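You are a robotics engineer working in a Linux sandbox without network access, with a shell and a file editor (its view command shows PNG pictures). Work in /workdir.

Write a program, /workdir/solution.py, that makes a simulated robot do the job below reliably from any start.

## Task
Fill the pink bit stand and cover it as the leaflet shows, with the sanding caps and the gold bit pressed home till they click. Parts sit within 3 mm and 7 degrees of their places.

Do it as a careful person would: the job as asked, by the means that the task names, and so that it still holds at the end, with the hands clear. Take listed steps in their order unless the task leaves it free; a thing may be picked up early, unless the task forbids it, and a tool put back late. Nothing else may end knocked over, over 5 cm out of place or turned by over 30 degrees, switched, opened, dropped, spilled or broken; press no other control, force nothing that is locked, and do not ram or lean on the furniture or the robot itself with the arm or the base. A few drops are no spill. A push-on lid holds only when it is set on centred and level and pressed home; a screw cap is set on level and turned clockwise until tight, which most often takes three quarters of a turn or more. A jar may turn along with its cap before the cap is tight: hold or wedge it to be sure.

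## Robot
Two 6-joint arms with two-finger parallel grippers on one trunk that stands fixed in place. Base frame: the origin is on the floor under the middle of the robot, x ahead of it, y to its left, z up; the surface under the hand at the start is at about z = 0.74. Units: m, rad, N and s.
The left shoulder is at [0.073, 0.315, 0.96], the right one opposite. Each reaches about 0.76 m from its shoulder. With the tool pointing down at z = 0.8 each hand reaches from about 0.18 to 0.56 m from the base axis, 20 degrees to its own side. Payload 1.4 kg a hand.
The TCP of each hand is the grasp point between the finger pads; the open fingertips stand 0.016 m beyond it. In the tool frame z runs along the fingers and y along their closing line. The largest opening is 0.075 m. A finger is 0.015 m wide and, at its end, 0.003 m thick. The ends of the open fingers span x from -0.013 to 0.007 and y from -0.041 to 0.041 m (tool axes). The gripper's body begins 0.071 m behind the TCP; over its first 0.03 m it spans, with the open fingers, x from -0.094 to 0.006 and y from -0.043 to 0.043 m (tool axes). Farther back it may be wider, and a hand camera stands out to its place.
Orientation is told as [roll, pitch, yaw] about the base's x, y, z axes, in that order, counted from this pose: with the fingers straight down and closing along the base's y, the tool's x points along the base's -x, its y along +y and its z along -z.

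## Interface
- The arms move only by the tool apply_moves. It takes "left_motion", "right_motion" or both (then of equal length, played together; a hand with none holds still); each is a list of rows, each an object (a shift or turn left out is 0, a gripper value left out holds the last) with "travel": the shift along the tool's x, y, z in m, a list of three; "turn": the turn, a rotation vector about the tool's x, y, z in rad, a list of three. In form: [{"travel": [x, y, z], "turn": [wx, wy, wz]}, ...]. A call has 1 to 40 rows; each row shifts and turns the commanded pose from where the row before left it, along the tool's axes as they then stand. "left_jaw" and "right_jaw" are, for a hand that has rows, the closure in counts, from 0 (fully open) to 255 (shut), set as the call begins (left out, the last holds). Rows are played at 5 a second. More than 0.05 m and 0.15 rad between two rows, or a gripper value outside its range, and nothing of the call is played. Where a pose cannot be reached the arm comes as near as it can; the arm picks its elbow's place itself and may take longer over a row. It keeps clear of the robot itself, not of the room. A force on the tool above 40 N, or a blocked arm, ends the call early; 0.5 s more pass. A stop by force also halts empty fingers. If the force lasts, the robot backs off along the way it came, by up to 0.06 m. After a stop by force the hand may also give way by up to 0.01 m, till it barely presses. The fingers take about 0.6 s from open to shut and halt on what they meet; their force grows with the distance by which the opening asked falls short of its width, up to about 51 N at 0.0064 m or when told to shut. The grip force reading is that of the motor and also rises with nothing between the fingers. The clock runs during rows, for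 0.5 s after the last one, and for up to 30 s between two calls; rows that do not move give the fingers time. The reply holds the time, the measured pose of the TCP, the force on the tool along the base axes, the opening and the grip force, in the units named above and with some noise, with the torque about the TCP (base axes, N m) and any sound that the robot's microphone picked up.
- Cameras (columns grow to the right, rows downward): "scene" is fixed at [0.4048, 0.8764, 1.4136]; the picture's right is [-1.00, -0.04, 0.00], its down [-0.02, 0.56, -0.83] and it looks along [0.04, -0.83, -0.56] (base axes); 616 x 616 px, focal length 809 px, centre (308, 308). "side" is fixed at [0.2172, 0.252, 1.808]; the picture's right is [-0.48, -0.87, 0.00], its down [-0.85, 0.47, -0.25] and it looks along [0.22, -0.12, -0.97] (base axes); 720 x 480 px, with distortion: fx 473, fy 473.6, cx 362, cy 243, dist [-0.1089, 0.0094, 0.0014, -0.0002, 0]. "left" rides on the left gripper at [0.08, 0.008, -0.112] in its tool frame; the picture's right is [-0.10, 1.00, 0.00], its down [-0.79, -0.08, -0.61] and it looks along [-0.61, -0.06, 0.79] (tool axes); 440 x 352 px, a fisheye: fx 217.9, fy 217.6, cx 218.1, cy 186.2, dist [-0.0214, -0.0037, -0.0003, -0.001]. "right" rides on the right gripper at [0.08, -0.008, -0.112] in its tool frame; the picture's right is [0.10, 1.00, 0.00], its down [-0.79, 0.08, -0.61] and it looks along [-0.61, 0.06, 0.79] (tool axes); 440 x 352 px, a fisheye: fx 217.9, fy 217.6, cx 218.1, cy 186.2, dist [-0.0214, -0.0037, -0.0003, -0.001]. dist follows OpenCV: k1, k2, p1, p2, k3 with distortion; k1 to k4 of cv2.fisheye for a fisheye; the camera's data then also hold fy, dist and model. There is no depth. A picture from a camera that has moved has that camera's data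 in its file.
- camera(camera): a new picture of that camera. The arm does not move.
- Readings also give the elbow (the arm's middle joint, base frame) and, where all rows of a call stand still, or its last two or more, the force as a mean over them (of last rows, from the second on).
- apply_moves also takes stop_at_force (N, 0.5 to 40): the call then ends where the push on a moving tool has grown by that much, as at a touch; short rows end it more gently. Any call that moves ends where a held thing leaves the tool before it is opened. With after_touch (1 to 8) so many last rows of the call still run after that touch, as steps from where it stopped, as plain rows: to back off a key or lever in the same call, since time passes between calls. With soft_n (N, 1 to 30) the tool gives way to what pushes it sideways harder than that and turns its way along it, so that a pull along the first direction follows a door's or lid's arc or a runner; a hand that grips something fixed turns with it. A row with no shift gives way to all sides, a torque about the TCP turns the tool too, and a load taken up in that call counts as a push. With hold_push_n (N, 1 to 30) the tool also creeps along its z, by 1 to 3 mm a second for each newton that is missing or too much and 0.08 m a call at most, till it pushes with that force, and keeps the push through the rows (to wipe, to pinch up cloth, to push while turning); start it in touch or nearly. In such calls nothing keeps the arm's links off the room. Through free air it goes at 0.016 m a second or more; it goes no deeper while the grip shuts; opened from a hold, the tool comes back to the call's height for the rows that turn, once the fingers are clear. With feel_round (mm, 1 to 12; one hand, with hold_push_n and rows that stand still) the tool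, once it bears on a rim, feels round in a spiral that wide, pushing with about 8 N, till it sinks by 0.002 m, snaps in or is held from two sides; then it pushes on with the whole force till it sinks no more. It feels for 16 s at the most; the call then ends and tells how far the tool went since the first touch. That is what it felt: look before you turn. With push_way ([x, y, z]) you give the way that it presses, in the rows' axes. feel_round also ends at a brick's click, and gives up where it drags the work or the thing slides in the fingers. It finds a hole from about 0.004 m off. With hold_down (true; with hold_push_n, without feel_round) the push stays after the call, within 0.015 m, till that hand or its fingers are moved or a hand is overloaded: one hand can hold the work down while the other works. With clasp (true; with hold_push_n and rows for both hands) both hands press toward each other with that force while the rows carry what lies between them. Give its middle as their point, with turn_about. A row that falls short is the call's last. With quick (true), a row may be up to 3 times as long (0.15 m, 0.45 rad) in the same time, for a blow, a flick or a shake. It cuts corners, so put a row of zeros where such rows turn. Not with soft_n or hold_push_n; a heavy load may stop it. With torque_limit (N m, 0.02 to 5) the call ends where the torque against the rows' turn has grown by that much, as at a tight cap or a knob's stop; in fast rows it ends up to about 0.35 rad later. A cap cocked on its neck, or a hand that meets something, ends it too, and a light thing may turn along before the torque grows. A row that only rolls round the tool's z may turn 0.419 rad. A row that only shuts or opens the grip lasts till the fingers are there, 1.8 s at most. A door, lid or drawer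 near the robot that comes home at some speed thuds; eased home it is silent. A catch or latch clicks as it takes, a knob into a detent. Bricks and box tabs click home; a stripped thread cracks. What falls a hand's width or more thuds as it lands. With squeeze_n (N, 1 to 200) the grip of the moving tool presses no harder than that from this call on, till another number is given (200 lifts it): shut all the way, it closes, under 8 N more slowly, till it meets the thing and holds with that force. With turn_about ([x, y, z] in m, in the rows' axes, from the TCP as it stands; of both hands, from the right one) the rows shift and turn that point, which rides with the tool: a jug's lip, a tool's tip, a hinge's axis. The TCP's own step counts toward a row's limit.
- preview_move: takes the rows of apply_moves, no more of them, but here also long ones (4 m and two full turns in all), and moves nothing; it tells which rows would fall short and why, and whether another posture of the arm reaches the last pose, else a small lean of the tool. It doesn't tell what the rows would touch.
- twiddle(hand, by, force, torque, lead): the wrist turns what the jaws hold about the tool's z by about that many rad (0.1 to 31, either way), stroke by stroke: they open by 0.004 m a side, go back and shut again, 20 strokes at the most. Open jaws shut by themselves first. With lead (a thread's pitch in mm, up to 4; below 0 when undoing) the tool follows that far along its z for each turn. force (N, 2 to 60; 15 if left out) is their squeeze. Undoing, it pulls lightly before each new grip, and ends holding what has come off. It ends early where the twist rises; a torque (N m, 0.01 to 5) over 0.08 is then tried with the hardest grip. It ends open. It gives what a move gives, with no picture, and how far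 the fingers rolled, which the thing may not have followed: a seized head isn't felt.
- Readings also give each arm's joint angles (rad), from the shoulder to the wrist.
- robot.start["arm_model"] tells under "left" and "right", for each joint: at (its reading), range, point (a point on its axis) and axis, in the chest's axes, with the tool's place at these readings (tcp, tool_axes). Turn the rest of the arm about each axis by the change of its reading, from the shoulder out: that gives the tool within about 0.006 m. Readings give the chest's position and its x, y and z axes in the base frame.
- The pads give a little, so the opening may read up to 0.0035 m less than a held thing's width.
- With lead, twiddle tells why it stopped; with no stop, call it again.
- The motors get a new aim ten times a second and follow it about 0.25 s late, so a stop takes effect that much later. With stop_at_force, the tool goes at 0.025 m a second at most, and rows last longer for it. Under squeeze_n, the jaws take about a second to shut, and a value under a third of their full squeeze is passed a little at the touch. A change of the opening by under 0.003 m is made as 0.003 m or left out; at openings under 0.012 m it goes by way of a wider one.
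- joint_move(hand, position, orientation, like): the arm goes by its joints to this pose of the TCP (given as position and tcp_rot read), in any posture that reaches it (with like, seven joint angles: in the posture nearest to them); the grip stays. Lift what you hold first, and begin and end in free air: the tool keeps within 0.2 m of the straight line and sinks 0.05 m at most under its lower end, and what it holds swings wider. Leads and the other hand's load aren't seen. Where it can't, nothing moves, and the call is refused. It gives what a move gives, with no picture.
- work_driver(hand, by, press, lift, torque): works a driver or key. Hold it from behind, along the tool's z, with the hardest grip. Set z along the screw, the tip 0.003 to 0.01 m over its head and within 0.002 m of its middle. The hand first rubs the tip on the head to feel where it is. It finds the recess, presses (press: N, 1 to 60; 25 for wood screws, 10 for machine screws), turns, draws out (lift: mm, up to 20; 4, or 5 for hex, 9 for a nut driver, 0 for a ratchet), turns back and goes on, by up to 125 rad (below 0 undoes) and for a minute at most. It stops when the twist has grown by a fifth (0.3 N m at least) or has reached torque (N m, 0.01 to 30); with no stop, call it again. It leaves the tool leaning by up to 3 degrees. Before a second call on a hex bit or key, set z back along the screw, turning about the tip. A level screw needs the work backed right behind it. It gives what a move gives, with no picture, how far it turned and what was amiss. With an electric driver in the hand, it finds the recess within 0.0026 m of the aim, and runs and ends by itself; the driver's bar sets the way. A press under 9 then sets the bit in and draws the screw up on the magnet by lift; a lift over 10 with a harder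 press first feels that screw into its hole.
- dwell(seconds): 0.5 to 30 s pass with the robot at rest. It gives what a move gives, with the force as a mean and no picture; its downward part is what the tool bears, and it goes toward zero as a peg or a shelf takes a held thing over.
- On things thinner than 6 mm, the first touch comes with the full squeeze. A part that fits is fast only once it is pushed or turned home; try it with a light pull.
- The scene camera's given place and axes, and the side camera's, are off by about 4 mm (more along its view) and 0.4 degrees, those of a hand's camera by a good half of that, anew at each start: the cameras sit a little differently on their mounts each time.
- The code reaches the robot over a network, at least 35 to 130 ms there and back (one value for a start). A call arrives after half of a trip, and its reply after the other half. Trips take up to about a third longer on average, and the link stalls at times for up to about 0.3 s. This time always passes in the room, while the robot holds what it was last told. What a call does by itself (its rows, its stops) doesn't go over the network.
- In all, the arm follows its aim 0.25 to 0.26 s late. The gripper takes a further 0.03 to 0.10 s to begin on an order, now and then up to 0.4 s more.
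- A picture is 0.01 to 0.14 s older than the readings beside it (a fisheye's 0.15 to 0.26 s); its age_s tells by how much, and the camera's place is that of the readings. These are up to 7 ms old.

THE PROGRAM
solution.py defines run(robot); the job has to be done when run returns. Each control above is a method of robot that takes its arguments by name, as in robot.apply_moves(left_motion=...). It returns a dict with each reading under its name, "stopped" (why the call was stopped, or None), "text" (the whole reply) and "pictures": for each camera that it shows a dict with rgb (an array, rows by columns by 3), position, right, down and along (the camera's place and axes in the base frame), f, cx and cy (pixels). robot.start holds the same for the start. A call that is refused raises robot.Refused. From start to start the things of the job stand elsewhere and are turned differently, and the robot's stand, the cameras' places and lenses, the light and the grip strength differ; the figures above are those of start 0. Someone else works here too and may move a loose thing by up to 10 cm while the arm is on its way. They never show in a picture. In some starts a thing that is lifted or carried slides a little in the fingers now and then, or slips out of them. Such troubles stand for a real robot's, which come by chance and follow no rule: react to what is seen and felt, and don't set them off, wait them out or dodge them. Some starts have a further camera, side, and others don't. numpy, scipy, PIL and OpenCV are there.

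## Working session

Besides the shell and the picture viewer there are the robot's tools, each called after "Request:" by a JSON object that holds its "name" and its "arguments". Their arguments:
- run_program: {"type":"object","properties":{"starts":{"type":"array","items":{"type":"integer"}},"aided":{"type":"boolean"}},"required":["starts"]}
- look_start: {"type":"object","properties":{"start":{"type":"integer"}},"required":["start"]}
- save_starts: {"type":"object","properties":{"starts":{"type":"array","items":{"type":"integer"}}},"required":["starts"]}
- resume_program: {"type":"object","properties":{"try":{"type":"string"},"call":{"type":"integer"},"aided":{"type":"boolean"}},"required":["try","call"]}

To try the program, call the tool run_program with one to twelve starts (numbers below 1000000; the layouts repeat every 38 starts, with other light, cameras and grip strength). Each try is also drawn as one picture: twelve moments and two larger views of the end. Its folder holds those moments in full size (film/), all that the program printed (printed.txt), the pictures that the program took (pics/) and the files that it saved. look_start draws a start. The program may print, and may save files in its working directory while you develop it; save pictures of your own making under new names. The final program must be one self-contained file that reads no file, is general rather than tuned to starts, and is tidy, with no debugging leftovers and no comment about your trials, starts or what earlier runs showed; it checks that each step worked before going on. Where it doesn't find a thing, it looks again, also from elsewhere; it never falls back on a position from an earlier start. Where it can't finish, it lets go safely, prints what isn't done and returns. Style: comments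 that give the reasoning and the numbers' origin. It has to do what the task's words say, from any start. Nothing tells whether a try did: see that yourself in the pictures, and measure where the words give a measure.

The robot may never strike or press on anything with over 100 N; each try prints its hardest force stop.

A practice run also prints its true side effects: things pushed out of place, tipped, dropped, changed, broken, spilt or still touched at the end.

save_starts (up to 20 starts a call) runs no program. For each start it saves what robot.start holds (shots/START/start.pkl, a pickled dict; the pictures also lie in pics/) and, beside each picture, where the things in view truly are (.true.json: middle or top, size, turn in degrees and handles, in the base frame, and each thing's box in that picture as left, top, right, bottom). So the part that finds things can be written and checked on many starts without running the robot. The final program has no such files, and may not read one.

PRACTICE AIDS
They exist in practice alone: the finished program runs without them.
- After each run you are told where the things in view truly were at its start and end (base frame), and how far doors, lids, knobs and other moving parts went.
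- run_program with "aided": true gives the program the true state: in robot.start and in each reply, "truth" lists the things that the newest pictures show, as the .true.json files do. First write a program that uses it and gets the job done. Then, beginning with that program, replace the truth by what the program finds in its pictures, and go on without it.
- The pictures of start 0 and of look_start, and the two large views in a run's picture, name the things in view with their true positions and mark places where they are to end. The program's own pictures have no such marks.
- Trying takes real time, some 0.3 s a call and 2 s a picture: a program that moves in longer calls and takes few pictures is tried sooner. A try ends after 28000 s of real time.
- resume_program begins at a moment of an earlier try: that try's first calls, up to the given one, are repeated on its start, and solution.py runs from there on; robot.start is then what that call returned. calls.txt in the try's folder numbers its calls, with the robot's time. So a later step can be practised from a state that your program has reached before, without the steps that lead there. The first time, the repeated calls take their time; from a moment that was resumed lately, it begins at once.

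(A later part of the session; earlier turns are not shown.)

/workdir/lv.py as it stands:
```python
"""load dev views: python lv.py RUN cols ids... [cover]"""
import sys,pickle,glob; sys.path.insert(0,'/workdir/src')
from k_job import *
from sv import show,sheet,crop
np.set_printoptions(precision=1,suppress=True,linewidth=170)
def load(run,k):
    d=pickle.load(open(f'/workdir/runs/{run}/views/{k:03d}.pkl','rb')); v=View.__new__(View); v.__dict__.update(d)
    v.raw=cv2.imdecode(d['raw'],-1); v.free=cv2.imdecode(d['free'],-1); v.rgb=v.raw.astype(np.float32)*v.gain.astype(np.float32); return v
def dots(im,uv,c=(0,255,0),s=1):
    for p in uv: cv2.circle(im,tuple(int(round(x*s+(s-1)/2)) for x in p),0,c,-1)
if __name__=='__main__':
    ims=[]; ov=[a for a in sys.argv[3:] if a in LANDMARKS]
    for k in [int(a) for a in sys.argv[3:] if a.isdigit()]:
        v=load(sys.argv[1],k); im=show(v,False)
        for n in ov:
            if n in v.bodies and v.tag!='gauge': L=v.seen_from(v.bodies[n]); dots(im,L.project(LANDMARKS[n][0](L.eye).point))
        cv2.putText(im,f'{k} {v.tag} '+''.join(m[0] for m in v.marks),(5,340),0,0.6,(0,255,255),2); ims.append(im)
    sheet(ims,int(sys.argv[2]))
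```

```bash
cd /workdir; sed -n '/===== orange 1/,/===== blue 1/p' runs/045_start3/log.txt | cut -c1-200; echo; sed -n '/===== green 1/,/===== orange 1/p' runs/045_start12/log.txt | cut -c1-200; sed -n 60,75p devkit.py
```

```text
===== orange 1 t 83.3
  [v17 look l ts call 38]
  [v18 look l t call 40]
  [v19 look l ts call 42]
  fit orange m0.73 [474, 250, 779] [0.0, 0.0, 1.0] err [1.7 0.3 0.4] tilt 3
options [(np.float64(0.31), 'orange', True), (np.float64(0.46), 'orange', False), (np.float64(0.8), 'medium mandrel', False)]
take orange left risk 0.31 slant -1 w 12.0 open 32 z [-0.01, -0.02, -1.0] foot [-2.1  0.  37.9] h [27.3]
pin 0.14 [ 26.  -44.4 -10.7] [ 0.2  0.8 -0.6]
  [v20 look r  call 45]
  press [ 0.5  1.2 -1.3] 3.6 0
  press [ 1.7  2.3 -1.7] 4.7 0
  press [ 1.4  3.7 -2.2] 3.9 0
  press [ 2.1  2.7 -2.3] 4.0 0
  press [ 1.8  2.6 -3.2] 6.3 0
  press [ 1.3  2.6 -3.3] 5.5 0
  press [ 0.8  2.5 -4.4] 9.0 0
  press [ 0.9  1.7 -5.3] 10.8 0
  press [-0.1  1.9 -6.1] 12.1 0
  press [ 0.1  1.  -6.9] 13.5 0
  press [-1.   2.2 -7.9] 17.5 0
  [v21 look l t call 63]
recheck 0.5 1.0 [-0.8 -0.   0. ] ['tray']
miss [ 0.3 -0.4  0.2] push 0.6
  [v22 down l  call 71]
width 11.2 planned 12.0
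  [v23 look l  call 73]
   tray share 0.45 20.66
draw t 160 ahead 0.0 drawn 0.0 F [-1.3, 1.4, 0.7] pin 14.4 op 11.2 tilt 1.03 true [0.462, 0.253, 0.768] 2 ref [0.523, 0.184, 0.765]
  [v24 look l  call 75]
   tray share 0.46 20.39
draw t 169 ahead 0.9 drawn 1.7 F [0.0, 1.9, 0.1] pin 15.3 op 11.2 tilt 0.97 true [0.462, 0.252, 0.77] 5 ref [0.523, 0.184, 0.765]
  [v25 look l  call 77]
   tray share 0.56 24.57
draw t 177 ahead -1.1 drawn 7.7 F [-3.0, 2.5, -0.2] pin 14.1 op 11.0 tilt 0.63 true [0.464, 0.253, 0.77] 7 ref [0.524, 0.183, 0.765]
  [v26 look l  call 79]
   tray share 0.67 31.29
draw t 186 ahead -2.0 drawn 11.2 F [-2.0, 1.2, -0.1] pin 14.8 op 11.0 tilt 1.62 true [0.466, 0.253, 0.771] 7 ref [0.525, 0.182, 0.765]
  [v27 look l  call 81]
   tray share 0.64 29.13
draw t 194 ahead -1.5 drawn 13.2 F [2.2, 1.8, 1.4] pin 14.5 op 11.0 tilt 1.72 true [0.469, 0.254, 0.772] 7 ref [0.526, 0.182, 0.765]
  [v28 look l  call 83]
   tray share 0.66 31.27
draw t 203 ahead -2.2 drawn 15.9 F [4.0, 2.0, 1.9] pin 14.1 op 10.6 tilt 1.77 true [0.471, 0.256, 0.772] 6 ref [0.527, 0.181, 0.765]
  [v29 look l  call 85]
   tray share 0.72 32.46
draw t 211 ahead -2.1 drawn 17.1 F [2.1, 2.9, -0.7] pin 14.0 op 10.4 tilt 1.62 true [0.471, 0.256, 0.773] 7 ref [0.526, 0.181, 0.765]
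  [v30 look l  call 87]
   tray share 0.68 34.91
draw t 220 ahead -0.7 drawn 17.5 F [3.2, 0.9, -2.2] pin 15.6 op 10.4 tilt 1.69 true [0.471, 0.257, 0.773] 4 ref [0.526, 0.181, 0.765]
  [v31 look l  call 89]
   tray share 0.7 32.81
draw t 228 ahead -0.4 drawn 19.7 F [2.8, -0.1, -2.7] pin 14.9 op 10.4 tilt 1.78 true [0.471, 0.257, 0.774] 4 ref [0.526, 0.181, 0.765]
  [v32 look l  call 91]
   tray share 0.73 33.39
draw t 236 ahead -0.1 drawn 21.5 F [2.9, 2.2, -3.5] pin 15.3 op 10.4 tilt 1.7 true [0.471, 0.257, 0.774] 3 ref [0.526, 0.182, 0.765]
   << 93 ['heard: thud'] None
  [v33 gauge r  call 100]
  gauge orange 0.28 foot shift [11.  -0.  -7.4] swing 9
  aim off left 20 4.5
  [v34 gauge r  call 104]
  gauge orange 0.31 foot shift [14.8  0.  -5.4] swing 39
  aim off left 22 4.9
  [v35 gauge r  call 108]
  gauge orange 0.22 foot shift [14.5  0.   3. ] swing 29
!!!!! SETBACK how the orange is held is not to be seen
lay orange left risk 0.15 slant -1 w 12.0 open 18 z [0.1, -0.65, -0.76] foot [-2.1  0.  37.9] h [10.5]
  aim off left 21 5.0
   << 109 ['heard: thud, thud'] None
  [v36 look l s call 110]
   << 117 ['stopped in row 1 (left hand): the force on the tool passed its limit at 45 N (the readings are from after the stop); the commanded pose is now the measured one'] stopped in row 1 (left han
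!!!!! SETBACK the left arm stopped: stopped in row 1 (left hand): the force on the tool passed its limit at 45 N (the readings are from after the stop); the commanded pose is now the measured one
lay orange left risk 0.15 slant -1 w 12.0 open 18 z [0.1, -0.65, -0.76] foot [-2.1  0.  37.9] h [10.5]
  aim off left 19 5.3
  [v37 look l s call 120]
===== blue 1 t 310.6

===== green 1 t 79.3
  [v17 look l st call 38]
  [v18 look l t call 40]
  [v19 look l st call 42]
  fit green m0.81 [503, 235, 779] [0.0, 0.0, 1.0] err [-2.3  1.1  0.3] tilt 2
options [(np.float64(0.32), 'green', True), (np.float64(0.47), 'green', False), (np.float64(0.81), 'small cap', False), (np.float64(0.79), 'red', False), (np.float64(0.78), 'gold', False)]
take green left risk 0.32 slant 2 w 12.0 open 35 z [0.04, 0.0, -1.0] foot [ 1.2  0.  37.9] h [27.]
pin 0.35 [-17.6   1.1 -26.9] [ 0.7  0.5 -0.5]
  [v20 look r t call 45]
  press [-0.7  0.8 -4.7] 2.4 0
  press [ 1.7  1.4 -6.5] 3.1 0
  press [ 1.7  2.3 -6.7] 2.9 0
  press [ 1.6  2.  -7.3] 4.6 0
  press [ 1.9  1.9 -8. ] 6.3 0
  press [ 1.3  1.7 -8.6] 9.3 0
  press [ 1.2  1.7 -8.6] 5.8 0
  press [ 3.1  1.2 -9.1] 6.6 0
  press [ 1.7  1.8 -9.8] 10.4 0
  press [  1.4   2.  -10.3] 9.9 0
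  press [  0.1   2.1 -11.1] 10.4 0
  press [  0.8   1.9 -12. ] 17.2 0
  [v21 look l st call 65]
recheck 0.73 1.0 [0.4 0.8 0. ] ['stand', 'tray']
miss [ 0.4 -0.1  1.1] push -0.2
  [v22 down l  call 72]
width 10.9 planned 12.0
  [v23 look l  call 74]
   tray share 0.14 7.68
   tray share 0.23 11.61
draw t 163 ahead -0.0 drawn 0.0 F [-0.6, 2.9, 7.4] pin 14.8 op 10.9 tilt 0.06 true [0.498, 0.233, 0.768] 3 ref [0.58, 0.254, 0.766]
  [v24 look l  call 76]
   tray share 0.12 6.53
   tray share 0.14 8.87
draw t 172 ahead -0.0 drawn 2.8 F [1.3, -0.9, 5.3] pin 14.6 op 10.7 tilt 0.06 true [0.495, 0.237, 0.771] 3 ref [0.576, 0.219, 0.766]
  [v25 look l  call 78]
   tray share 0.11 6.31
   tray share 0.15 5.92
draw t 181 ahead -0.0 drawn 5.6 F [0.5, -1.5, 3.7] pin 14.5 op 10.5 tilt 0.06 true [0.495, 0.236, 0.773] 3 ref [0.578, 0.221, 0.766]
  [v26 look l  call 80]
   tray share 0.1 6.19
   tray share 0.16 6.13
draw t 189 ahead -0.0 drawn 7.2 F [-0.2, 0.1, -0.9] pin 16.6 op 10.5 tilt 0.06 true [0.496, 0.235, 0.774] 6 ref [0.581, 0.223, 0.766]
  [v27 look l  call 82]
   tray share 0.09 4.91
   tray share 0.21 10.41
draw t 198 ahead -0.0 drawn 8.1 F [1.3, -2.4, -1.5] pin 15.3 op 10.5 tilt 0.06 true [0.496, 0.235, 0.775] 8 ref [0.581, 0.225, 0.766]
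  [v28 look l  call 84]
   tray share 0.1 5.74
   tray share 0.18 7.82
draw t 206 ahead -0.0 drawn 9.3 F [1.0, -0.3, -1.5] pin 14.4 op 10.5 tilt 0.06 true [0.498, 0.234, 0.776] 7 ref [0.583, 0.225, 0.766]
  [v29 look l  call 86]
   tray share 0.1 6.37
   tray share 0.18 12.83
draw t 215 ahead -0.0 drawn 11.3 F [2.3, 0.5, -1.3] pin 14.4 op 10.5 tilt 0.06 true [0.5, 0.234, 0.777] 5 ref [0.584, 0.224, 0.766]
  [v30 look l  call 88]
   tray share 0.11 7.93
   tray share 0.18 11.8
draw t 224 ahead -0.0 drawn 14.1 F [4.1, -1.0, -1.9] pin 15.0 op 10.3 tilt 0.06 true [0.501, 0.233, 0.778] 3 ref [0.584, 0.222, 0.766]
  [v31 look l  call 90]
   tray share 0.08 4.76
   tray share 0.18 11.83
draw t 232 ahead -0.0 drawn 16.3 F [2.8, -0.1, -5.4] pin 15.2 op 10.3 tilt 0.06 true [0.501, 0.233, 0.78] 3 ref [0.584, 0.222, 0.766]
  [v32 look l  call 92]
   tray share 0.14 10.0
   tray share 0.21 13.59
draw t 241 ahead -0.0 drawn 18.6 F [0.2, -0.4, -3.6] pin 15.9 op 10.3 tilt 0.06 true [0.499, 0.235, 0.782] 2 ref [0.583, 0.224, 0.767]
  [v33 look l  call 94]
   tray share 0.13 8.96
   tray share 0.22 15.1
draw t 249 ahead -0.0 drawn 21.0 F [1.9, -0.1, -3.6] pin 14.1 op 10.3 tilt 0.06 true [0.499, 0.233, 0.785] 2 ref [0.584, 0.222, 0.768]
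   << 101 ['stopped in row 8 (left hand): the held thing left the tool; the commanded pose is now the measured one'] stopped in row 8 (left hand): the held thing left the tool; the commanded pose is n
!!!!! SETBACK the right arm stopped: stopped in row 8 (left hand): the held thing left the tool; the commanded pose is now the measured one
===== orange 1 t 270.8
        rig=job.rig; h=job.grip.hand; t=s.T.get(job.part.name,{}); G=s.G
        s.log('draw t',round(rig.reply['time_s']),'ahead',round(ahead*1000,1),'drawn',round(drawn*1000,1),'F',rig.reply[h+'_contact_force'],'pin',rig.push(G['OTHER'][h]),'op',rig.opening(h)*1000,'tilt',np.degrees(G['angle'](tray[:3,2],(0,0,1))),'true',t.get('centre'),t.get('tilt'),'ref',s.T.get('small mandrel',{}).get('centre'))
    def aim(s,rig,hand):
        d,a=s.G['gap'](rig.aim[hand],rig.arms[hand].read_pose(rig.q[hand]))
        if d>0.02 or a>0.09: s.log('  aim off',hand,round(d*1000),round(a*57.3,1))
```

```bash
cd /workdir; python lv.py 045_start3 3 20 22 23 25 27 29 32 33 34 >/dev/null
```

```text
(no output)
```

View /workdir/view/a.png

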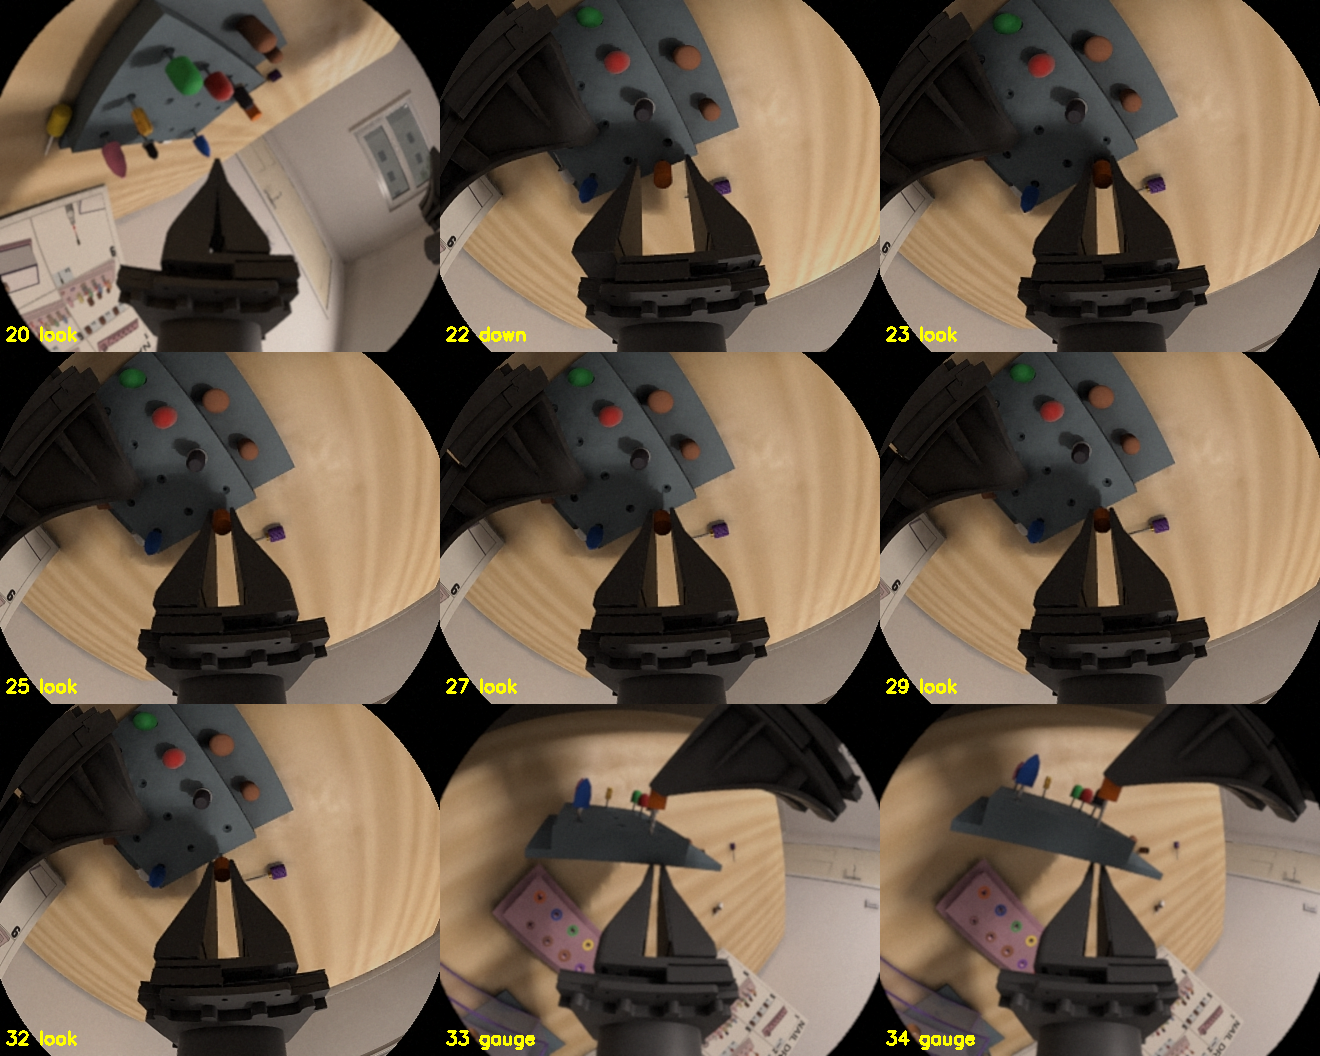

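```bash
cd /workdir; sed -n '/===== large mandrel 1/,/===== large mandrel 7/p' runs/045_start24/log.txt | grep -v "  press" | cut -c1-170 | head -120
```

```text
===== large mandrel 1 t 962.5
  [v133 look l t call 537]
  [v134 look l ts call 539]
  [v135 look l ts call 541]
  fit large mandrel m0.69 [475, 338, 783] [0.0, 0.0, 1.0] err [ 1.8 -0.1 -0.6] tilt 1
options [(np.float64(0.31), 'large mandrel', True), (np.float64(0.4), 'large mandrel', False), (np.float64(0.71), 'purple', False)]
take large mandrel left risk 0.31 slant 15 w 12.4 open 35 z [0.23, 0.12, -0.97] foot [ 7.2  0.  43.1] h [31.8]
  [v136 look l t call 543]
recheck 0.48 1.0 [-0.4  0.4  0. ] ['tray']
miss [ 0.8 -0.   0.4] push 1.0
  [v137 down l  call 551]
   << 552 ['stopped in row 1 (left hand): the force on the tool passed its limit at 66 N (the readings are from after the stop); the commanded pose is now the measured on
!!!!! SETBACK the left arm stopped: stopped in row 1 (left hand): the force on the tool passed its limit at 66 N (the readings are from after the stop); the commanded pos
width 0.1 planned 12.4
!!!!! SETBACK the fingers did not close on the large mandrel
===== large mandrel 2 t 997.5
  [v138 look l  call 557]
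  [v139 look l  call 559]
  [v140 look l t call 561]
lost purple
lost large mandrel
  [v141 look l t call 563]
  [v142 look l ts call 565]
  [v143 look l t call 567]
  [v144 look l t call 569]
  [v145 look l t call 571]
  [v146 look l t call 573]
  fit purple m0.75 [543, 404, 781] [0.0, 0.0, 1.0] err [ 9.8 -0.8 -1. ] tilt 3
  fit medium cap m0.45 [356, 346, 746] [-1.0, -0.03, -0.02] err [5.1 3.9 0.5] tilt 90
  fit large cap m0.43 [392, 447, 748] [-0.52, -0.86, -0.02] 
  fit large mandrel m0.40 [523, 445, 771] [-0.26, 0.61, -0.75] err [ 16.5 -15.1  16. ] tilt 40
  fit gold m0.64 [489, 356, 778] [0.0, 0.0, 1.0] 
  [v147 look l t call 575]
  [v148 look l t call 577]
  [v149 look l t call 579]
  fit large mandrel m0.38 [523, 446, 771] [-0.29, 0.63, -0.73] err [ 16.3 -13.9  15.5] tilt 39
options [(inf, 'large mandrel', True), (np.float64(0.42), 'large mandrel', False), (np.float64(0.74), 'purple', False)]
take large mandrel left risk 0.32 slant 136 w 12.4 open 35 z [0.03, 0.0, -1.0] foot [ 26.6   0.  -15.5] h [25.6]
  [v150 look l t call 581]
recheck 0.42 1.0 [-0.4  0.4  0. ] ['tray']
miss [-0.4  0.7  0.4] push -0.2
  [v151 down l  call 587]
   << 588 ['stopped in row 6 (left hand): the held thing left the tool; the commanded pose is now the measured one'] stopped in row 6 (left hand): the held thing left the
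!!!!! SETBACK the left arm stopped: stopped in row 6 (left hand): the held thing left the tool; the commanded pose is now the measured one
width 0.1 planned 12.4
!!!!! SETBACK the fingers did not close on the large mandrel
===== large mandrel 3 t 1069.3
  [v152 look l  call 593]
  [v153 look l  call 595]
  [v154 look l  call 597]
  [v155 look l  call 599]
  [v156 look l  call 601]
  [v157 look l  call 603]
  [v158 look l  call 605]
  [v159 look l  call 607]
  [v160 look l s call 609]
  [v161 look l s call 611]
  [v162 look l  call 613]
  [v163 look l s call 615]
  [v164 look l  call 617]
  [v165 look l s call 619]
  [v166 look l  call 621]
  [v167 look l  call 623]
  [v168 look l  call 625]
  [v169 look l s call 627]
  [v170 look l  call 629]
  [v171 look l s call 631]
  [v172 look l s call 633]
  [v173 look l s call 635]
  [v174 look l s call 637]
  [v175 look l s call 639]
  [v176 look l s call 641]
  [v177 look r st call 644]
  [v178 look r st call 646]
lost purple
  fit large mandrel m0.44 [531, 412, 776] [0.17, -0.78, 0.61] err [7.3 1.1 2.2] tilt 39
  [v179 look l t call 649]
  [v180 look l t call 651]
  [v181 look l t call 653]
  [v182 look l t call 655]
  [v183 look l t call 657]
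  [v184 look l t call 659]
  fit purple m0.75 [541, 369, 782] [0.0, 0.0, 1.0] err [ 8.6 -0.3  0. ] tilt 4
  fit red m0.58 [460, 212, 747] [1.0, -0.05, -0.02] err [5.3 4.2 0.8] tilt 90
  fit small cap m0.41 [351, 246, 760] [-0.53, -0.69, -0.49] err [18.7 34.  14.9] tilt 90
  fit medium cap m0.53 [357, 346, 746] [-1.0, 0.05, 0.0] err [5.6 3.7 0.3] tilt 90
  fit large cap m0.53 [392, 449, 748] [0.35, 0.94, 0.0] 
  fit large mandrel m0.44 [531, 417, 771] [-0.08, 0.66, -0.75] err [ 11.  -13.9  16. ] tilt 39
  fit gold m0.63 [479, 333, 778] [0.0, 0.0, 1.0] 
  [v185 look l t call 661]
  [v186 look l t call 663]
  [v187 look l  call 665]
  fit large mandrel m0.43 [530, 411, 780] [-0.15, -0.41, 0.9] err [10.8 -4.6  2.2] tilt 39
options [(np.float64(0.46), 'large mandrel', True), (np.float64(0.61), 'large mandrel', False), (np.float64(0.99), 'purple', False)]
take large mandrel left risk 0.46 slant 11 w 12.4 open 34 z [0.2, 0.56, -0.8] foot [ 6.8  0.  43.5] h [27.6]
  [v188 look l t call 667]
recheck 0.2 1.0 [-0.  -0.4  0. ] ['tray']
miss [-0.   0.3  0.2] push 0.5
  [v189 down l  call 674]
width 12.5 planned 12.4
  [v190 look l  call 676]
   tray share 0.1 6.74
   tray share 0.14 8.84
!!!!! SETBACK the loose tray is out of sight
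   << 677 ['heard: thud, thud, thud'] None
!!!!! SETBACK the large mandrel has to be taken anew
===== large mandrel 4 t 1255.3
  [v191 look l  call 680]
  [v192 look l s call 682]
  [v193 look l  call 684]
  [v194 look l  call 686]
  fit purple m0.72 [516, 371, 781] [0.0, 0.0, 1.0] err [ 8.7 -0.2 -1.1] tilt 3
  fit large mandrel m0.41 [529, 416, 770] [0.11, 0.69, -0.71] err [  8.  -15.8  15.2] tilt 39
  fit gold m0.60 [446, 365, 778] [0.0, 0.0, 1.0] 
  [v195 look l  call 688]
  [v196 look l  call 690]
  [v197 look l  call 692]
  [v198 look l  call 694]
  [v199 look l  call 696]
  [v200 look l s call 698]
```

```bash
cd /workdir; sed -n '/===== small mandrel 1/,/===== large cap 1/p' runs/045_start25/log.txt | grep -v "  press" | cut -c1-170 | head -150
```

```text
===== small mandrel 1 t 731.6
  [v106 look l ts call 453]
  [v107 look l ts call 455]
  [v108 look l st call 457]
  fit small mandrel m0.64 [505, 76, 779] [0.0, 0.0, 1.0] err [-1.4 -0.5 -1.2] tilt 2
options [(np.float64(0.33), 'small mandrel', True), (np.float64(0.42), 'small mandrel', False), (np.float64(0.72), 'purple', False), (np.float64(0.72), 'gold', False)]
take small mandrel left risk 0.33 slant 30 w 6.6 open 31 z [0.1, -0.49, -0.86] foot [17.6  0.  40.4] h [32.]
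  [v109 look l ts call 459]
recheck 0.56 1.0 [0.4 1.6 0. ] ['tray', 'stand']
miss [-0.2  0.   0. ] push 0.6
  [v110 down l  call 463]
width 6.5 planned 6.6
  [v111 gauge r  call 470]
  gauge small mandrel 0.91 foot shift [-1.7 -0.   1.3] swing -1
goal risk 0.0 slant 29
  [v112 look l s call 472]
  [v113 look l s call 474]
poke [0.5 0.7] [-0.7  0. ] [ 0.3 -0.1] depth 3.7 lag 4.7 push 2.8 
poke [0.8 0.9] [0.1 1.1] [1.  0.6] depth 4.7 lag 3.6 push 7.0 
poke [1.5 1.2] [1.2 1.7] [1.6 1.6] depth 3.8 lag 4.5 push 7.7 
  [v114 look l s call 499]
poke [ 1.5 -0.1] [ 2.9 -0.1] [ 2.3 -0. ] depth 3.7 lag 4.6 push 6.6 
poke [-0.7  1.2] [1.  0.9] [1.  0.8] depth 4.8 lag 3.5 push 7.6 
poke [-0.7  1.2] [-1.   0.9] [0.4 0.4] depth 5.9 lag 5.1 push 8.0 
  [v115 look l s call 525]
poke [-0.2  1.9] [0.  1.8] [0.9 1.3] depth 4.1 lag 4.2 push 4.7 
poke [ 1.  -0.8] [ 1.7 -1. ] [ 1.5 -1. ] depth 3.8 lag 4.6 push 6.0 
poke [-0.2 -0.8] [ 0.  -0.5] [ 0.7 -1.3] depth 4.9 lag 3.5 push 4.1 
  [v116 look l s call 550]
poke [-1.2  1.4] [0.1 1.3] [0.1 0.4] depth 5.5 lag 2.8 push 7.6 
poke [-1.5  1.2] [0.1 0.1] [0.7 0.8] depth 4.8 lag 3.5 push 5.7 
poke [-1.5  1.4] [-1.   1.5] [0.3 0.3] depth 5.4 lag 2.9 push 5.0 
again
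  [v117 gauge r  call 578]
  gauge small mandrel 0.9 foot shift [-0.3  0.   0.2] swing 0
goal risk 0.0 slant 29
  [v118 look l s call 580]
  [v119 look l s call 582]
poke [0.5 0.7] [-1.2  0.5] [0.  1.1] depth 8.4 lag 2.6 push 0.3 
  [v120 look l s call 594]
  [v121 look l s call 596]
seat small mandrel 0.84 0.71 2.56 [-0.3 -1.2 -2.4] 2
===== large mandrel 1 t 903.8
  [v122 look l t call 598]
  [v123 look l ts call 600]
  [v124 look l ts call 602]
  fit large mandrel m0.67 [479, 143, 783] [0.0, 0.0, 1.0] err [-0.9  0.  -0.7] tilt 0
options [(np.float64(0.32), 'large mandrel', True), (np.float64(0.4), 'large mandrel', False), (np.float64(0.71), 'purple', False)]
take large mandrel left risk 0.32 slant 30 w 12.4 open 30 z [0.2, -0.46, -0.87] foot [18.9  0.  40.4] h [32.6]
  [v125 look l ts call 604]
recheck 0.56 1.0 [-0.4  0.4  0. ] ['tray', 'stand']
miss [0.3 0.2 0.3] push -0.7
  [v126 down l  call 610]
width 12.6 planned 12.4
  [v127 gauge r  call 617]
  gauge medium mandrel 0.78 foot shift [-0.  -0.   0.3] swing 0
  gauge large mandrel 0.86 foot shift [-0.  -0.   0.3] swing 0
goal risk 0.01 slant 30
  [v128 look l s call 619]
  [v129 look l s call 621]
poke [0.4 0.8] [1.2 0.3] [0.9 1. ] depth 10.3 lag 0.7 push 1.7 
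  [v130 look l s call 633]
  [v131 look l s call 635]
seat large mandrel 0.84 0.69 2.59 [-0.8  1.  -1.7] 2
===== medium mandrel 1 t 967.4
  [v132 look l st call 637]
  [v133 look l ts call 639]
  [v134 look l t call 641]
  fit medium mandrel m0.72 [549, 45, 745] [-0.15, -0.98, -0.09] err [-1.4  0.3  0.3] tilt 94
options [(np.float64(2.29), 'medium mandrel', True), (np.float64(0.47), 'medium mandrel', False)]
take medium mandrel left risk 0.37 slant -116 w 2.4 open 13 z [0.08, -0.37, -0.93] foot [-6.5  0.   9.1] h [1.8]
  [v135 look l ts call 643]
recheck 0.58 1.0 [-0. -0.  0.] ['tray', 'stand']
miss [ 0.2 -0.2  0.5] push -1.6
  [v136 down l  call 650]
width 1.1 planned 2.4
lay medium mandrel left risk 0.08 slant -116 w 2.4 open 8 z [-0.07, 0.42, -0.9] foot [-6.5  0.   9.1] h [1.5]
  [v137 look l  call 655]
!!!!! SETBACK the medium mandrel has stayed between the fingers
lay medium mandrel left risk 0.08 slant -116 w 2.4 open 8 z [-0.07, 0.42, -0.9] foot [-6.5  0.   9.1] h [1.5]
  [v138 look l  call 667]
===== medium mandrel 2 t 1028.6
  [v139 look l t call 678]
  [v140 look l  call 680]
  [v141 look l  call 682]
  fit medium mandrel m0.80 [345, 351, 745] [-0.21, 0.97, -0.06] err [-4.1 -1.1 -0.1] tilt 94
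options [(np.float64(0.39), 'medium mandrel', True), (np.float64(0.45), 'medium mandrel', False)]
take medium mandrel left risk 0.39 slant 57 w 9.4 open 22 z [0.13, -0.58, -0.8] foot [28.7  0.  32. ] h [1.1]
  [v142 look l t call 684]
recheck 0.61 1.0 [-0. -0.  0.] ['tray']
miss [-0.3  0.6  0.2] push 2.2
  [v143 down l  call 690]
width 9.4 planned 9.4
  [v144 gauge r  call 697]
  gauge medium mandrel 0.79 foot shift [-5.9  0.   6. ] swing -11
goal risk 0.0 slant 46
  [v145 look l s call 699]
  [v146 look l s call 701]
poke [0.5 0.8] [0.3 1.1] [1.3 1.1] depth 4.0 lag 1.7 push 5.4 
poke [0.  0.3] [-0.3  0.1] [ 0.5 -1.2] depth 9.9 lag 1.1 push 1.5 
  [v147 look l s call 717]
  [v148 look l s call 719]
seat medium mandrel 0.84 0.67 2.54 [-1.1  1.1 -1.6] 1
===== small cap 1 t 1091.8
  [v149 look l ts call 721]
  [v150 look l ts call 723]
  [v151 look l st call 725]
  fit small cap m0.65 [403, 61, 753] [0.0, 0.0, 1.0] err [-1.8 -1.1 -0.3] tilt 0
  fit large cap m0.65 [407, 100, 757] [0.0, 0.0, 1.0] 
options [(np.float64(0.33), 'small cap', True), (np.float64(0.43), 'small cap', False), (np.float64(0.74), 'large cap', False)]
take small cap right risk 0.33 slant -4 w 9.6 open 24 z [0.05, -0.04, -1.0] foot [-1.   0.  20.1] h [9.3]
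  [v152 look r t call 728]
recheck 0.38 1.0 [-0.  -0.4  0. ] ['tray']
miss [-0.4  0.2  0.1] push 0.8
  [v153 down r  call 735]
width 9.0 planned 9.6
  [v154 gauge l  call 742]
  gauge small cap 0.55 foot shift [-12.1   0.    4.3] swing -11
goal risk 0.0 slant -15
  [v155 look r s call 744]
  [v156 look r s call 746]
poke [-0.2  0.6] [0.2 0.6] [1.  0.6] depth 8.1 lag 0.9 push 0.7 
  [v157 look r s call 756]
  [v158 look r s call 758]
seat small cap 0.15 0.19 2.56 [-4.4  1.3  2.1] 15
  [v159 look r  call 760]
  [v160 look r s call 762]
  [v161 look r s call 764]
  [v162 look r s call 766]
seat small cap 0.12 0.13 5.05 [ 1.1 -0.1 -2.5] 0
!!!!! SETBACK the small cap is not in its place
===== small cap 2 t 1187.2
  [v163 look r ts call 768]
  [v164 look r ts call 770]
  [v165 look r ts call 772]
  fit small cap m0.51 [471, -40, 768] [-0.28, -0.09, 0.96] err [ 0.4  0.2 -1.2] tilt 0
options [(np.float64(0.32), 'small cap', True), (np.float64(0.42), 'small cap', False)]
take small cap right risk 0.32 slant 2 w 9.6 open 34 z [0.28, 0.11, -0.95] foot [-0.3  0.  20. ] h [18.7]
  [v166 look r st call 774]
recheck 0.43 1.0 [-0.4 -1.2  0. ] ['stand', 'tray']
miss [ 0.1 -0.4 -0.4] push 1.6
  [v167 down r  call 778]
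width 9.0 planned 9.6
  [v168 gauge l  call 785]
  gauge small cap 0.52 foot shift [-12.5  -0.    0.1] swing -15
goal risk 0.0 slant -13
  [v169 look r s call 787]
  [v170 look r s call 789]
poke [0.  0.6] [-0.6  0.9] [1.1 0.9] depth 7.9 lag 1.1 push 0.8 
  [v171 look r s call 801]
```

```bash
cd /workdir; python lv.py 045_start24 3 136 137 138 139 140 141 >/dev/null; cp view/a.png view/b.png; cat gv.py; grep -n "gauge" runs/045_start25/log.txt | sed -n '/small cap/,$p' | head -20; python gv.py 045_start25:154 045_start25:168; sed -n 550,556p runs/045_start24/calls.txt | cut -c1-400
```

```text
"""gauge crops: python gv.py RUN:id ..."""
from lv import *
PARTS=make_parts(); ims=[]
for a in sys.argv[1:]:
    run,k=a.split(':'); v=load(run,int(k))
    if v.tag=='gauge':
        im,f=crop(v,np.array([0.008,0,0.018]),0.03,260); sh,M,n=max(v.fits,key=lambda f:f[0]); L=v.seen_from(M)
        dots(im,f(carry(M,part_sides(PARTS[n],L.eye).point))[::2]); a+=' %.2f'%sh
    else:
        im,f=crop(v,carry(v.poses[v.camera],(0.012,0,0.025)),0.03,260)
    cv2.putText(im,a[4:],(3,250),0,0.45,(0,255,255),1); ims.append(im)
sheet(ims,5)
343:  gauge small cap 0.55 foot shift [-12.1   0.    4.3] swing -11
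369:  [v168 gauge l  call 785]
370:  gauge small cap 0.52 foot shift [-12.5  -0.    0.1] swing -15
396:  [v182 gauge l  call 836]
397:  gauge large cap 0.79 foot shift [-0.9  0.  -0.1] swing -3
440:  [v201 gauge r  call 914]
441:  gauge medium cap 0.76 foot shift [-0.1  0.   2. ] swing 0
473:  [v214 gauge l  call 977]
474:  gauge small cap 0.82 foot shift [ 4.7  0.  -0.8] swing -1
502:  [v228 gauge l  call 1026]
503:  gauge small cap 0.65 foot shift [-17.9  -0.   -5.8] swing -46
590:  [v262 gauge l  call 1170]
591:  gauge small cap 0.71 foot shift [1.4 0.  3. ] swing 27
653:  [v296 gauge r  call 1282]
654:  gauge purple 0.88 foot shift [-0.3  0.   0.9] swing 0
739:  [v359 gauge l  call 1449]
740:  gauge red 0.81 foot shift [ 1.4 -0.   1.7] swing 1
970:  [v488 gauge r  call 1955]
971:  gauge gold 0.87 foot shift [1.5 0.  1.5] swing -1
550 991.7 s apply_moves
551 991.9 s camera
552 992.8 s apply_moves
553 994.6 s apply_moves
554 996.1 s apply_moves
555 997.5 s apply_moves
556 1000.0 s apply_moves
```

View /workdir/view/b.png

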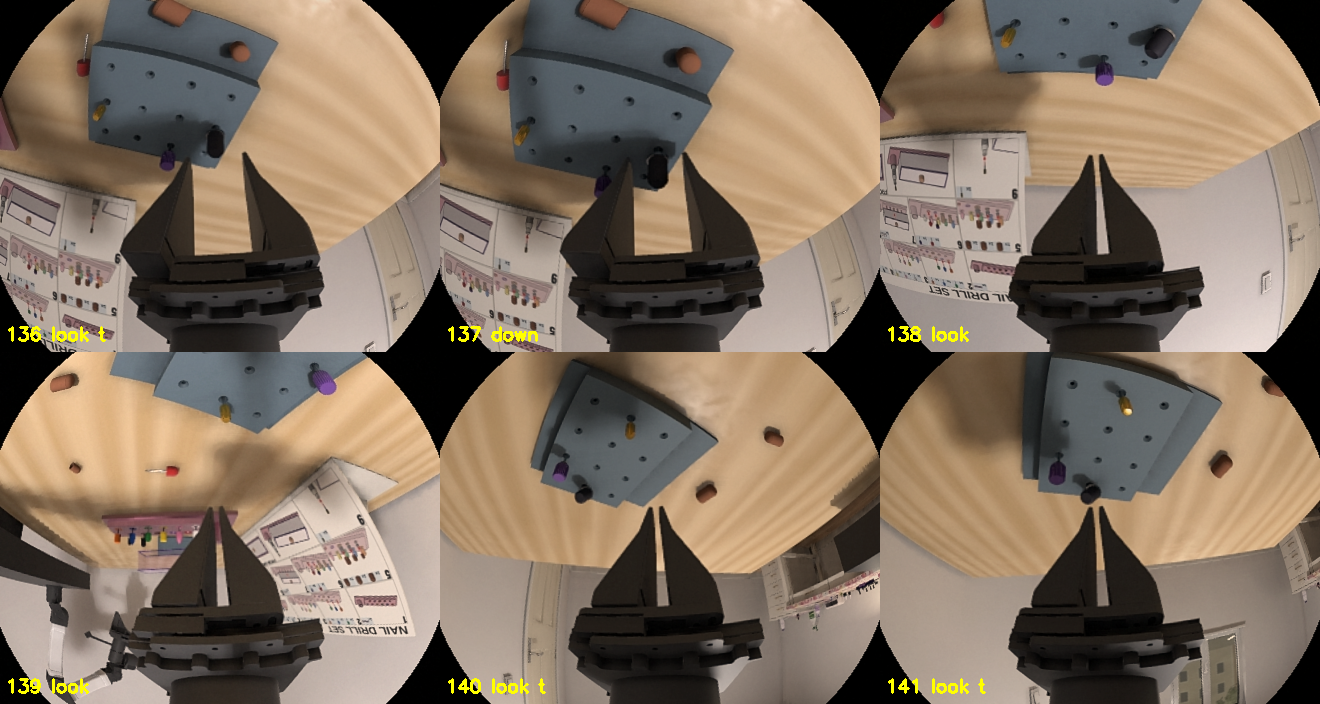

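View /workdir/view/a.png

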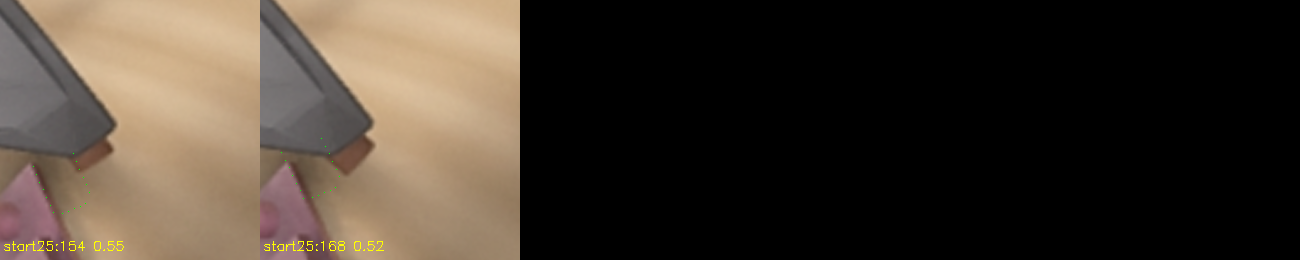

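```bash
cd /workdir; sed -n '/===== small cap 3/,/===== cover 1/p' runs/045_start25/log.txt | grep -v "  press\|look" | cut -c1-170 | head -120; grep -B2 -A3 "stayed between" runs/045_start{23,18,19,20}/log.txt | cut -c1-150 | grep "look\|lay" | head -30
```

```text
===== small cap 3 t 1500.2
  fit small cap m0.53 [471, -50, 767] [0.0, 0.0, 1.0] err [-0.5 -0.1 -2.3] tilt 0
options [(np.float64(0.34), 'small cap', True), (np.float64(0.43), 'small cap', False)]
take small cap right risk 0.34 slant 9 w 9.6 open 30 z [0.12, -0.09, -0.99] foot [ 1.1  0.  20.9] h [23.5]
recheck 0.65 1.0 [ 0.8 -0.8  0. ] ['stand', 'tray']
miss [ 0.3  0.2 -0.6] push 0.6
  [v213 down r  call 970]
width 9.0 planned 9.6
  [v214 gauge l  call 977]
  gauge small cap 0.82 foot shift [ 4.7  0.  -0.8] swing -1
goal risk 0.01 slant 8
poke [0.2 0.6] [-0.   0.8] [0.9 1.3] depth 8.2 lag 0.8 push 3.1 
seat small cap 0.14 0.17 2.52 [ 2.2  1.7 -2.1] 9
seat small cap 0.18 0.2 5.11 [ 0.1  2.8 -5.7] 5
!!!!! SETBACK the small cap is not in its place
===== small cap 4 t 1584.3
  fit small cap m0.35 [462, -88, 768] [0.33, -0.2, 0.92] err [-13.8 -31.6  -1. ] tilt 0
options [(np.float64(0.39), 'small cap', True), (np.float64(0.44), 'small cap', False)]
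take small cap right risk 0.39 slant -15 w 9.6 open 27 z [-0.16, 0.02, -0.99] foot [-3.2  0.  20.9] h [23.2]
recheck 0.13 1.0 [-1.2  1.2  0. ] ['stand', 'tray']
miss [-0.2 -0.2 -0.9] push 0.0
  [v227 down r  call 1019]
width 11.9 planned 9.6
   << 1023 ['heard: thud'] None
   << 1026 ['heard: thud'] None
  [v228 gauge l  call 1026]
  gauge small cap 0.65 foot shift [-17.9  -0.   -5.8] swing -46
goal risk 0.33 slant -61
goal risk 0.23 slant -61
poke [0.3 0.7] [0.7 1.6] [0.7 0.8] depth 6.9 lag 2.1 push 0.8 
seat small cap 0.29 0.33 2.55 [-0.7 -2.3 -4.5] 15
seat small cap 0.29 0.32 2.53 [-0.3 -3.4 -6.3] 9
seat small cap 0.0 0.02 2.52 [ 1.8 -2.6 -1.9] 0
seat small cap -0.02 0.0 5.19 [0.4 0.3 1. ] 0
!!!!! SETBACK the small cap is not in its place
===== small cap 5 t 1750.9
  fit small cap m0.56 [310, 37, 767] [0.0, 0.0, 1.0] err [-134.9  247.5   21.8] tilt 90
options [(np.float64(0.35), 'small cap', True), (np.float64(0.52), 'small cap', False)]
take small cap left risk 0.35 slant 11 w 9.6 open 34 z [-0.14, -0.11, -0.98] foot [ 2.9  0.  20.8] h [23.5]
recheck 0.42 1.0 [-0.8 -1.6  0. ] ['stand', 'tray']
miss [ 1.7 -2.4  1.5] push 2.7
  [v250 down l  call 1117]
width 22.0 planned 9.6
!!!!! SETBACK the fingers did not close on the small cap
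===== small cap 6 t 1797.1
  fit small cap m0.56 [312, 37, 765] [-0.57, 0.81, 0.16] err [-132.7  247.9   20.3] tilt 90
options [(np.float64(0.87), 'small cap', True), (np.float64(0.61), 'small cap', False)]
take small cap right risk 0.51 slant 78 w 9.6 open 34 z [-0.0, -0.03, -1.0] foot [15.1  0.  15.2] h [22.4]
recheck 0.28 1.0 [0.8 0.8 0. ] ['stand', 'tray']
miss [-0.2 -0.4  0.5] push 0.4
  [v255 down r  call 1137]
width 11.9 planned 9.6
lay small cap right risk 0.09 slant 78 w 9.6 open 16 z [-0.04, 0.21, -0.98] foot [15.1  0.  15.2] h [1.5]
===== small cap 7 t 1850.6
  fit small cap m0.52 [309, -246, 748] [0.04, -0.88, 0.47] err [-135.9  -35.4    2.7] tilt 90
options [(np.float64(0.33), 'small cap', True), (np.float64(0.42), 'small cap', False)]
take small cap right risk 0.33 slant 25 w 9.6 open 33 z [-0.03, 0.6, -0.8] foot [ 3.8  0.  20. ] h [3.4]
recheck 0.48 1.0 [-0.   0.4  0. ] ['stand']
miss [ 0.3 -0.  -0.1] push 2.0
  [v261 down r  call 1163]
width 12.2 planned 9.6
  [v262 gauge l  call 1170]
  gauge small cap 0.71 foot shift [1.4 0.  3. ] swing 27
goal risk 0.01 slant 52
poke [0.4 0.7] [ 0.6 -0.5] [ 0.4 -1.1] depth 8.8 lag 0.2 push 1.5 
seat small cap 0.12 0.13 2.56 [-1.5  0.3 -4.9] 1
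seat small cap 0.25 0.26 5.14 [ 0.7 -0.1 -5.1] 0
!!!!! SETBACK the small cap is not in its place
===== small cap 8 t 1938.6
  fit small cap m0.37 [286, -3, 767] [0.0, 0.0, 1.0] err [-158.8  207.2   21.7] tilt 90
options [(np.float64(0.33), 'small cap', True), (np.float64(0.44), 'small cap', False)]
take small cap right risk 0.33 slant -2 w 9.6 open 26 z [-0.01, -0.03, -1.0] foot [-0.8  0.  20.9] h [24.2]
recheck 0.06 1.0 [2.4 0.8 0. ] ['stand', 'tray']
!!!!! SETBACK the small cap is no longer where it was
===== small cap 9 t 1977.1
lost small cap
  fit small cap m0.39 [293, 13, 767] [0.0, 0.0, 1.0] err [-151.8  223.1   21.7] tilt 90
  fit small cap m0.31 [290, 9, 764] [-0.95, 0.3, -0.0] err [-155.   219.9   19.2] tilt 90
options [(np.float64(2.14), 'small cap', True), (np.float64(0.54), 'small cap', False)]
take small cap left risk 0.44 slant -142 w 14.6 open 29 z [0.0, -0.0, -1.0] foot [-0.3  7.3 13.2] h [21.4]
recheck 0.42 1.0 [-0.  -0.4  0. ] ['stand', 'tray']
miss [-0.3  0.3  0.3] push 0.0
  [v289 down l  call 1244]
width 15.1 planned 14.6
lay small cap left risk 0.06 slant -142 w 14.6 open 21 z [-0.03, 0.0, -1.0] foot [-0.3  7.3 13.2] h [2.7]
===== purple 1 t 2079.0
  fit purple m0.78 [509, 105, 781] [0.0, 0.0, 1.0] err [-1.5  0.2 -1.3] tilt 2
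options [(np.float64(0.31), 'purple', True), (np.float64(0.4), 'purple', False)]
take purple left risk 0.31 slant 17 w 12.0 open 33 z [0.26, -0.12, -0.96] foot [ 6.9  0.  40.1] h [28.3]
recheck 0.71 1.0 [-0.8  0.4  0. ] ['tray']
miss [ 0.4 -0.1  0.5] push 0.8
  [v295 down l  call 1275]
width 10.8 planned 12.0
  [v296 gauge r  call 1282]
  gauge purple 0.88 foot shift [-0.3  0.   0.9] swing 0
goal risk 0.0 slant 17
poke [0.6 0.3] [0.9 1.2] [0.5 0. ] depth 11.1 lag -0.1 push 0.3 
seat purple 0.74 0.6 2.18 [ 0.1  0.6 -1.8] 1
===== red 1 t 2148.4
  fit gold m0.74 [471, 44, 778] [0.0, 0.0, 1.0] 
  fit small cap m0.38 [302, 311, 748] [0.86, -0.15, 0.49] err [-143.   521.5    2.8] tilt 90
  fit small cap m0.45 [298, 311, 747] [0.0, 0.0, 1.0] err [-146.6  521.6    2.3] tilt 90
  fit red m0.50 [609, -331, 747] [-0.98, 0.18, -0.01] err [-0.1  0.9  0.6] tilt 90
  fit red m0.56 [610, -331, 747] [-0.99, 0.14, 0.02] err [1.4 1.1 0.4] tilt 90
options [(np.float64(2.41), 'red', True), (np.float64(0.47), 'red', False)]
take red right risk 0.37 slant -61 w 13.0 open 37 z [0.43, -0.2, -0.88] foot [-24.6   0.   27.7] h [1.6]
recheck 0.59 1.0 [-0.8 -0.8  0. ] []
miss [ 0.2 -0.3  1. ] push -1.5
  [v352 down r  call 1419]
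width 11.5 planned 13.0
lay red right risk 0.09 slant -61 w 13.0 open 19 z [0.08, 0.48, -0.87] foot [-24.6   0.   27.7] h [2.3]
===== red 2 t 2437.1
  fit red m0.60 [350, -199, 747] [-0.12, -0.99, 0.01] err [-1.1 -0.6  0.5] tilt 90
options [(np.float64(0.37), 'red', True), (np.float64(0.43), 'red', False)]
take red right risk 0.37 slant 53 w 13.0 open 35 z [0.07, 0.59, -0.8] foot [22.1  0.  29.1] h [1.8]
recheck 0.5 1.0 [-0.4  2.8  0. ] ['stand', 'tray']
miss [ 0.3 -0.2 -0.3] push 3.1
  [v358 down r  call 1442]
width 11.5 planned 13.0
  [v359 gauge l  call 1449]
runs/045_start23/log.txt-lay pink left risk 0.05 slant 76 w 12.0 open 18 z [0.04, -0.23, -0.97] foot [34.7  0.  20.9] h [2.6]
runs/045_start23/log.txt-  [v84 look l  call 298]
runs/045_start23/log.txt-lay pink left risk 0.05 slant 76 w 12.0 open 18 z [0.04, -0.23, -0.97] foot [34.7  0.  20.9] h [2.6]
runs/045_start23/log.txt-  [v85 look l  call 307]
runs/045_start23/log.txt-lay medium mandrel left risk 0.07 slant 107 w 9.4 open 15 z [0.05, 0.29, -0.96] foot [35.3  0.   3. ] h [1.6]
runs/045_start23/log.txt-  [v114 look l  call 495]
runs/045_start23/log.txt-lay medium mandrel left risk 0.07 slant 107 w 9.4 open 15 z [-0.05, 0.29, -0.96] foot [35.3  0.   3. ] h [1.6]
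runs/045_start23/log.txt-  [v115 look l  call 505]
runs/045_start18/log.txt-lay green left risk 0.08 slant -55 w 2.4 open 8 z [0.29, -0.5, -0.82] foot [-6.4  0.  16.3] h [1.5]
runs/045_start18/log.txt-  [v42 look l  call 155]
runs/045_start18/log.txt-lay green left risk 0.08 slant -55 w 2.4 open 8 z [0.29, -0.5, -0.82] foot [-6.4  0.  16.3] h [1.5]
runs/045_start18/log.txt-  [v43 look l  call 166]
runs/045_start18/log.txt-lay white left risk 0.09 slant -54 w 2.4 open 8 z [0.29, -0.5, -0.81] foot [-2.5  0.  13.4] h [1.5]
runs/045_start18/log.txt-  [v80 look l s call 343]
runs/045_start18/log.txt-lay white left risk 0.09 slant -54 w 2.4 open 8 z [0.29, -0.5, -0.81] foot [-2.5  0.  13.4] h [1.5]
runs/045_start18/log.txt-  [v81 look l s call 354]
runs/045_start19/log.txt-lay pink left risk 0.05 slant -99 w 2.4 open 8 z [-0.08, 0.13, -0.99] foot [-2.4  0.  12.7] h [3.4]
runs/045_start19/log.txt-  [v84 look l  call 292]
runs/045_start19/log.txt-lay pink left risk 0.05 slant -99 w 2.4 open 8 z [-0.08, 0.13, -0.99] foot [-2.4  0.  12.7] h [3.4]
runs/045_start19/log.txt-  [v85 look l  call 305]
runs/045_start19/log.txt-lay large mandrel left risk 0.05 slant 98 w 2.4 open 8 z [-0.03, 0.15, -0.99] foot [ 3.   0.  12.2] h [2.7]
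runs/045_start19/log.txt-  [v137 look l  call 499]
runs/045_start19/log.txt-lay large mandrel left risk 0.05 slant 98 w 2.4 open 8 z [-0.03, 0.15, -0.99] foot [ 3.   0.  12.2] h [2.7]
runs/045_start19/log.txt-  [v138 look l  call 511]
runs/045_start20/log.txt-lay orange left risk 0.09 slant -73 w 2.4 open 8 z [0.14, -0.25, -0.96] foot [-11.8   0.   13.4] h [1.5]
runs/045_start20/log.txt-  [v32 look l  call 92]
runs/045_start20/log.txt-lay orange left risk 0.09 slant -73 w 2.4 open 8 z [0.14, -0.25, -0.96] foot [-11.8   0.   13.4] h [1.5]
runs/045_start20/log.txt-  [v33 look l t call 104]
```

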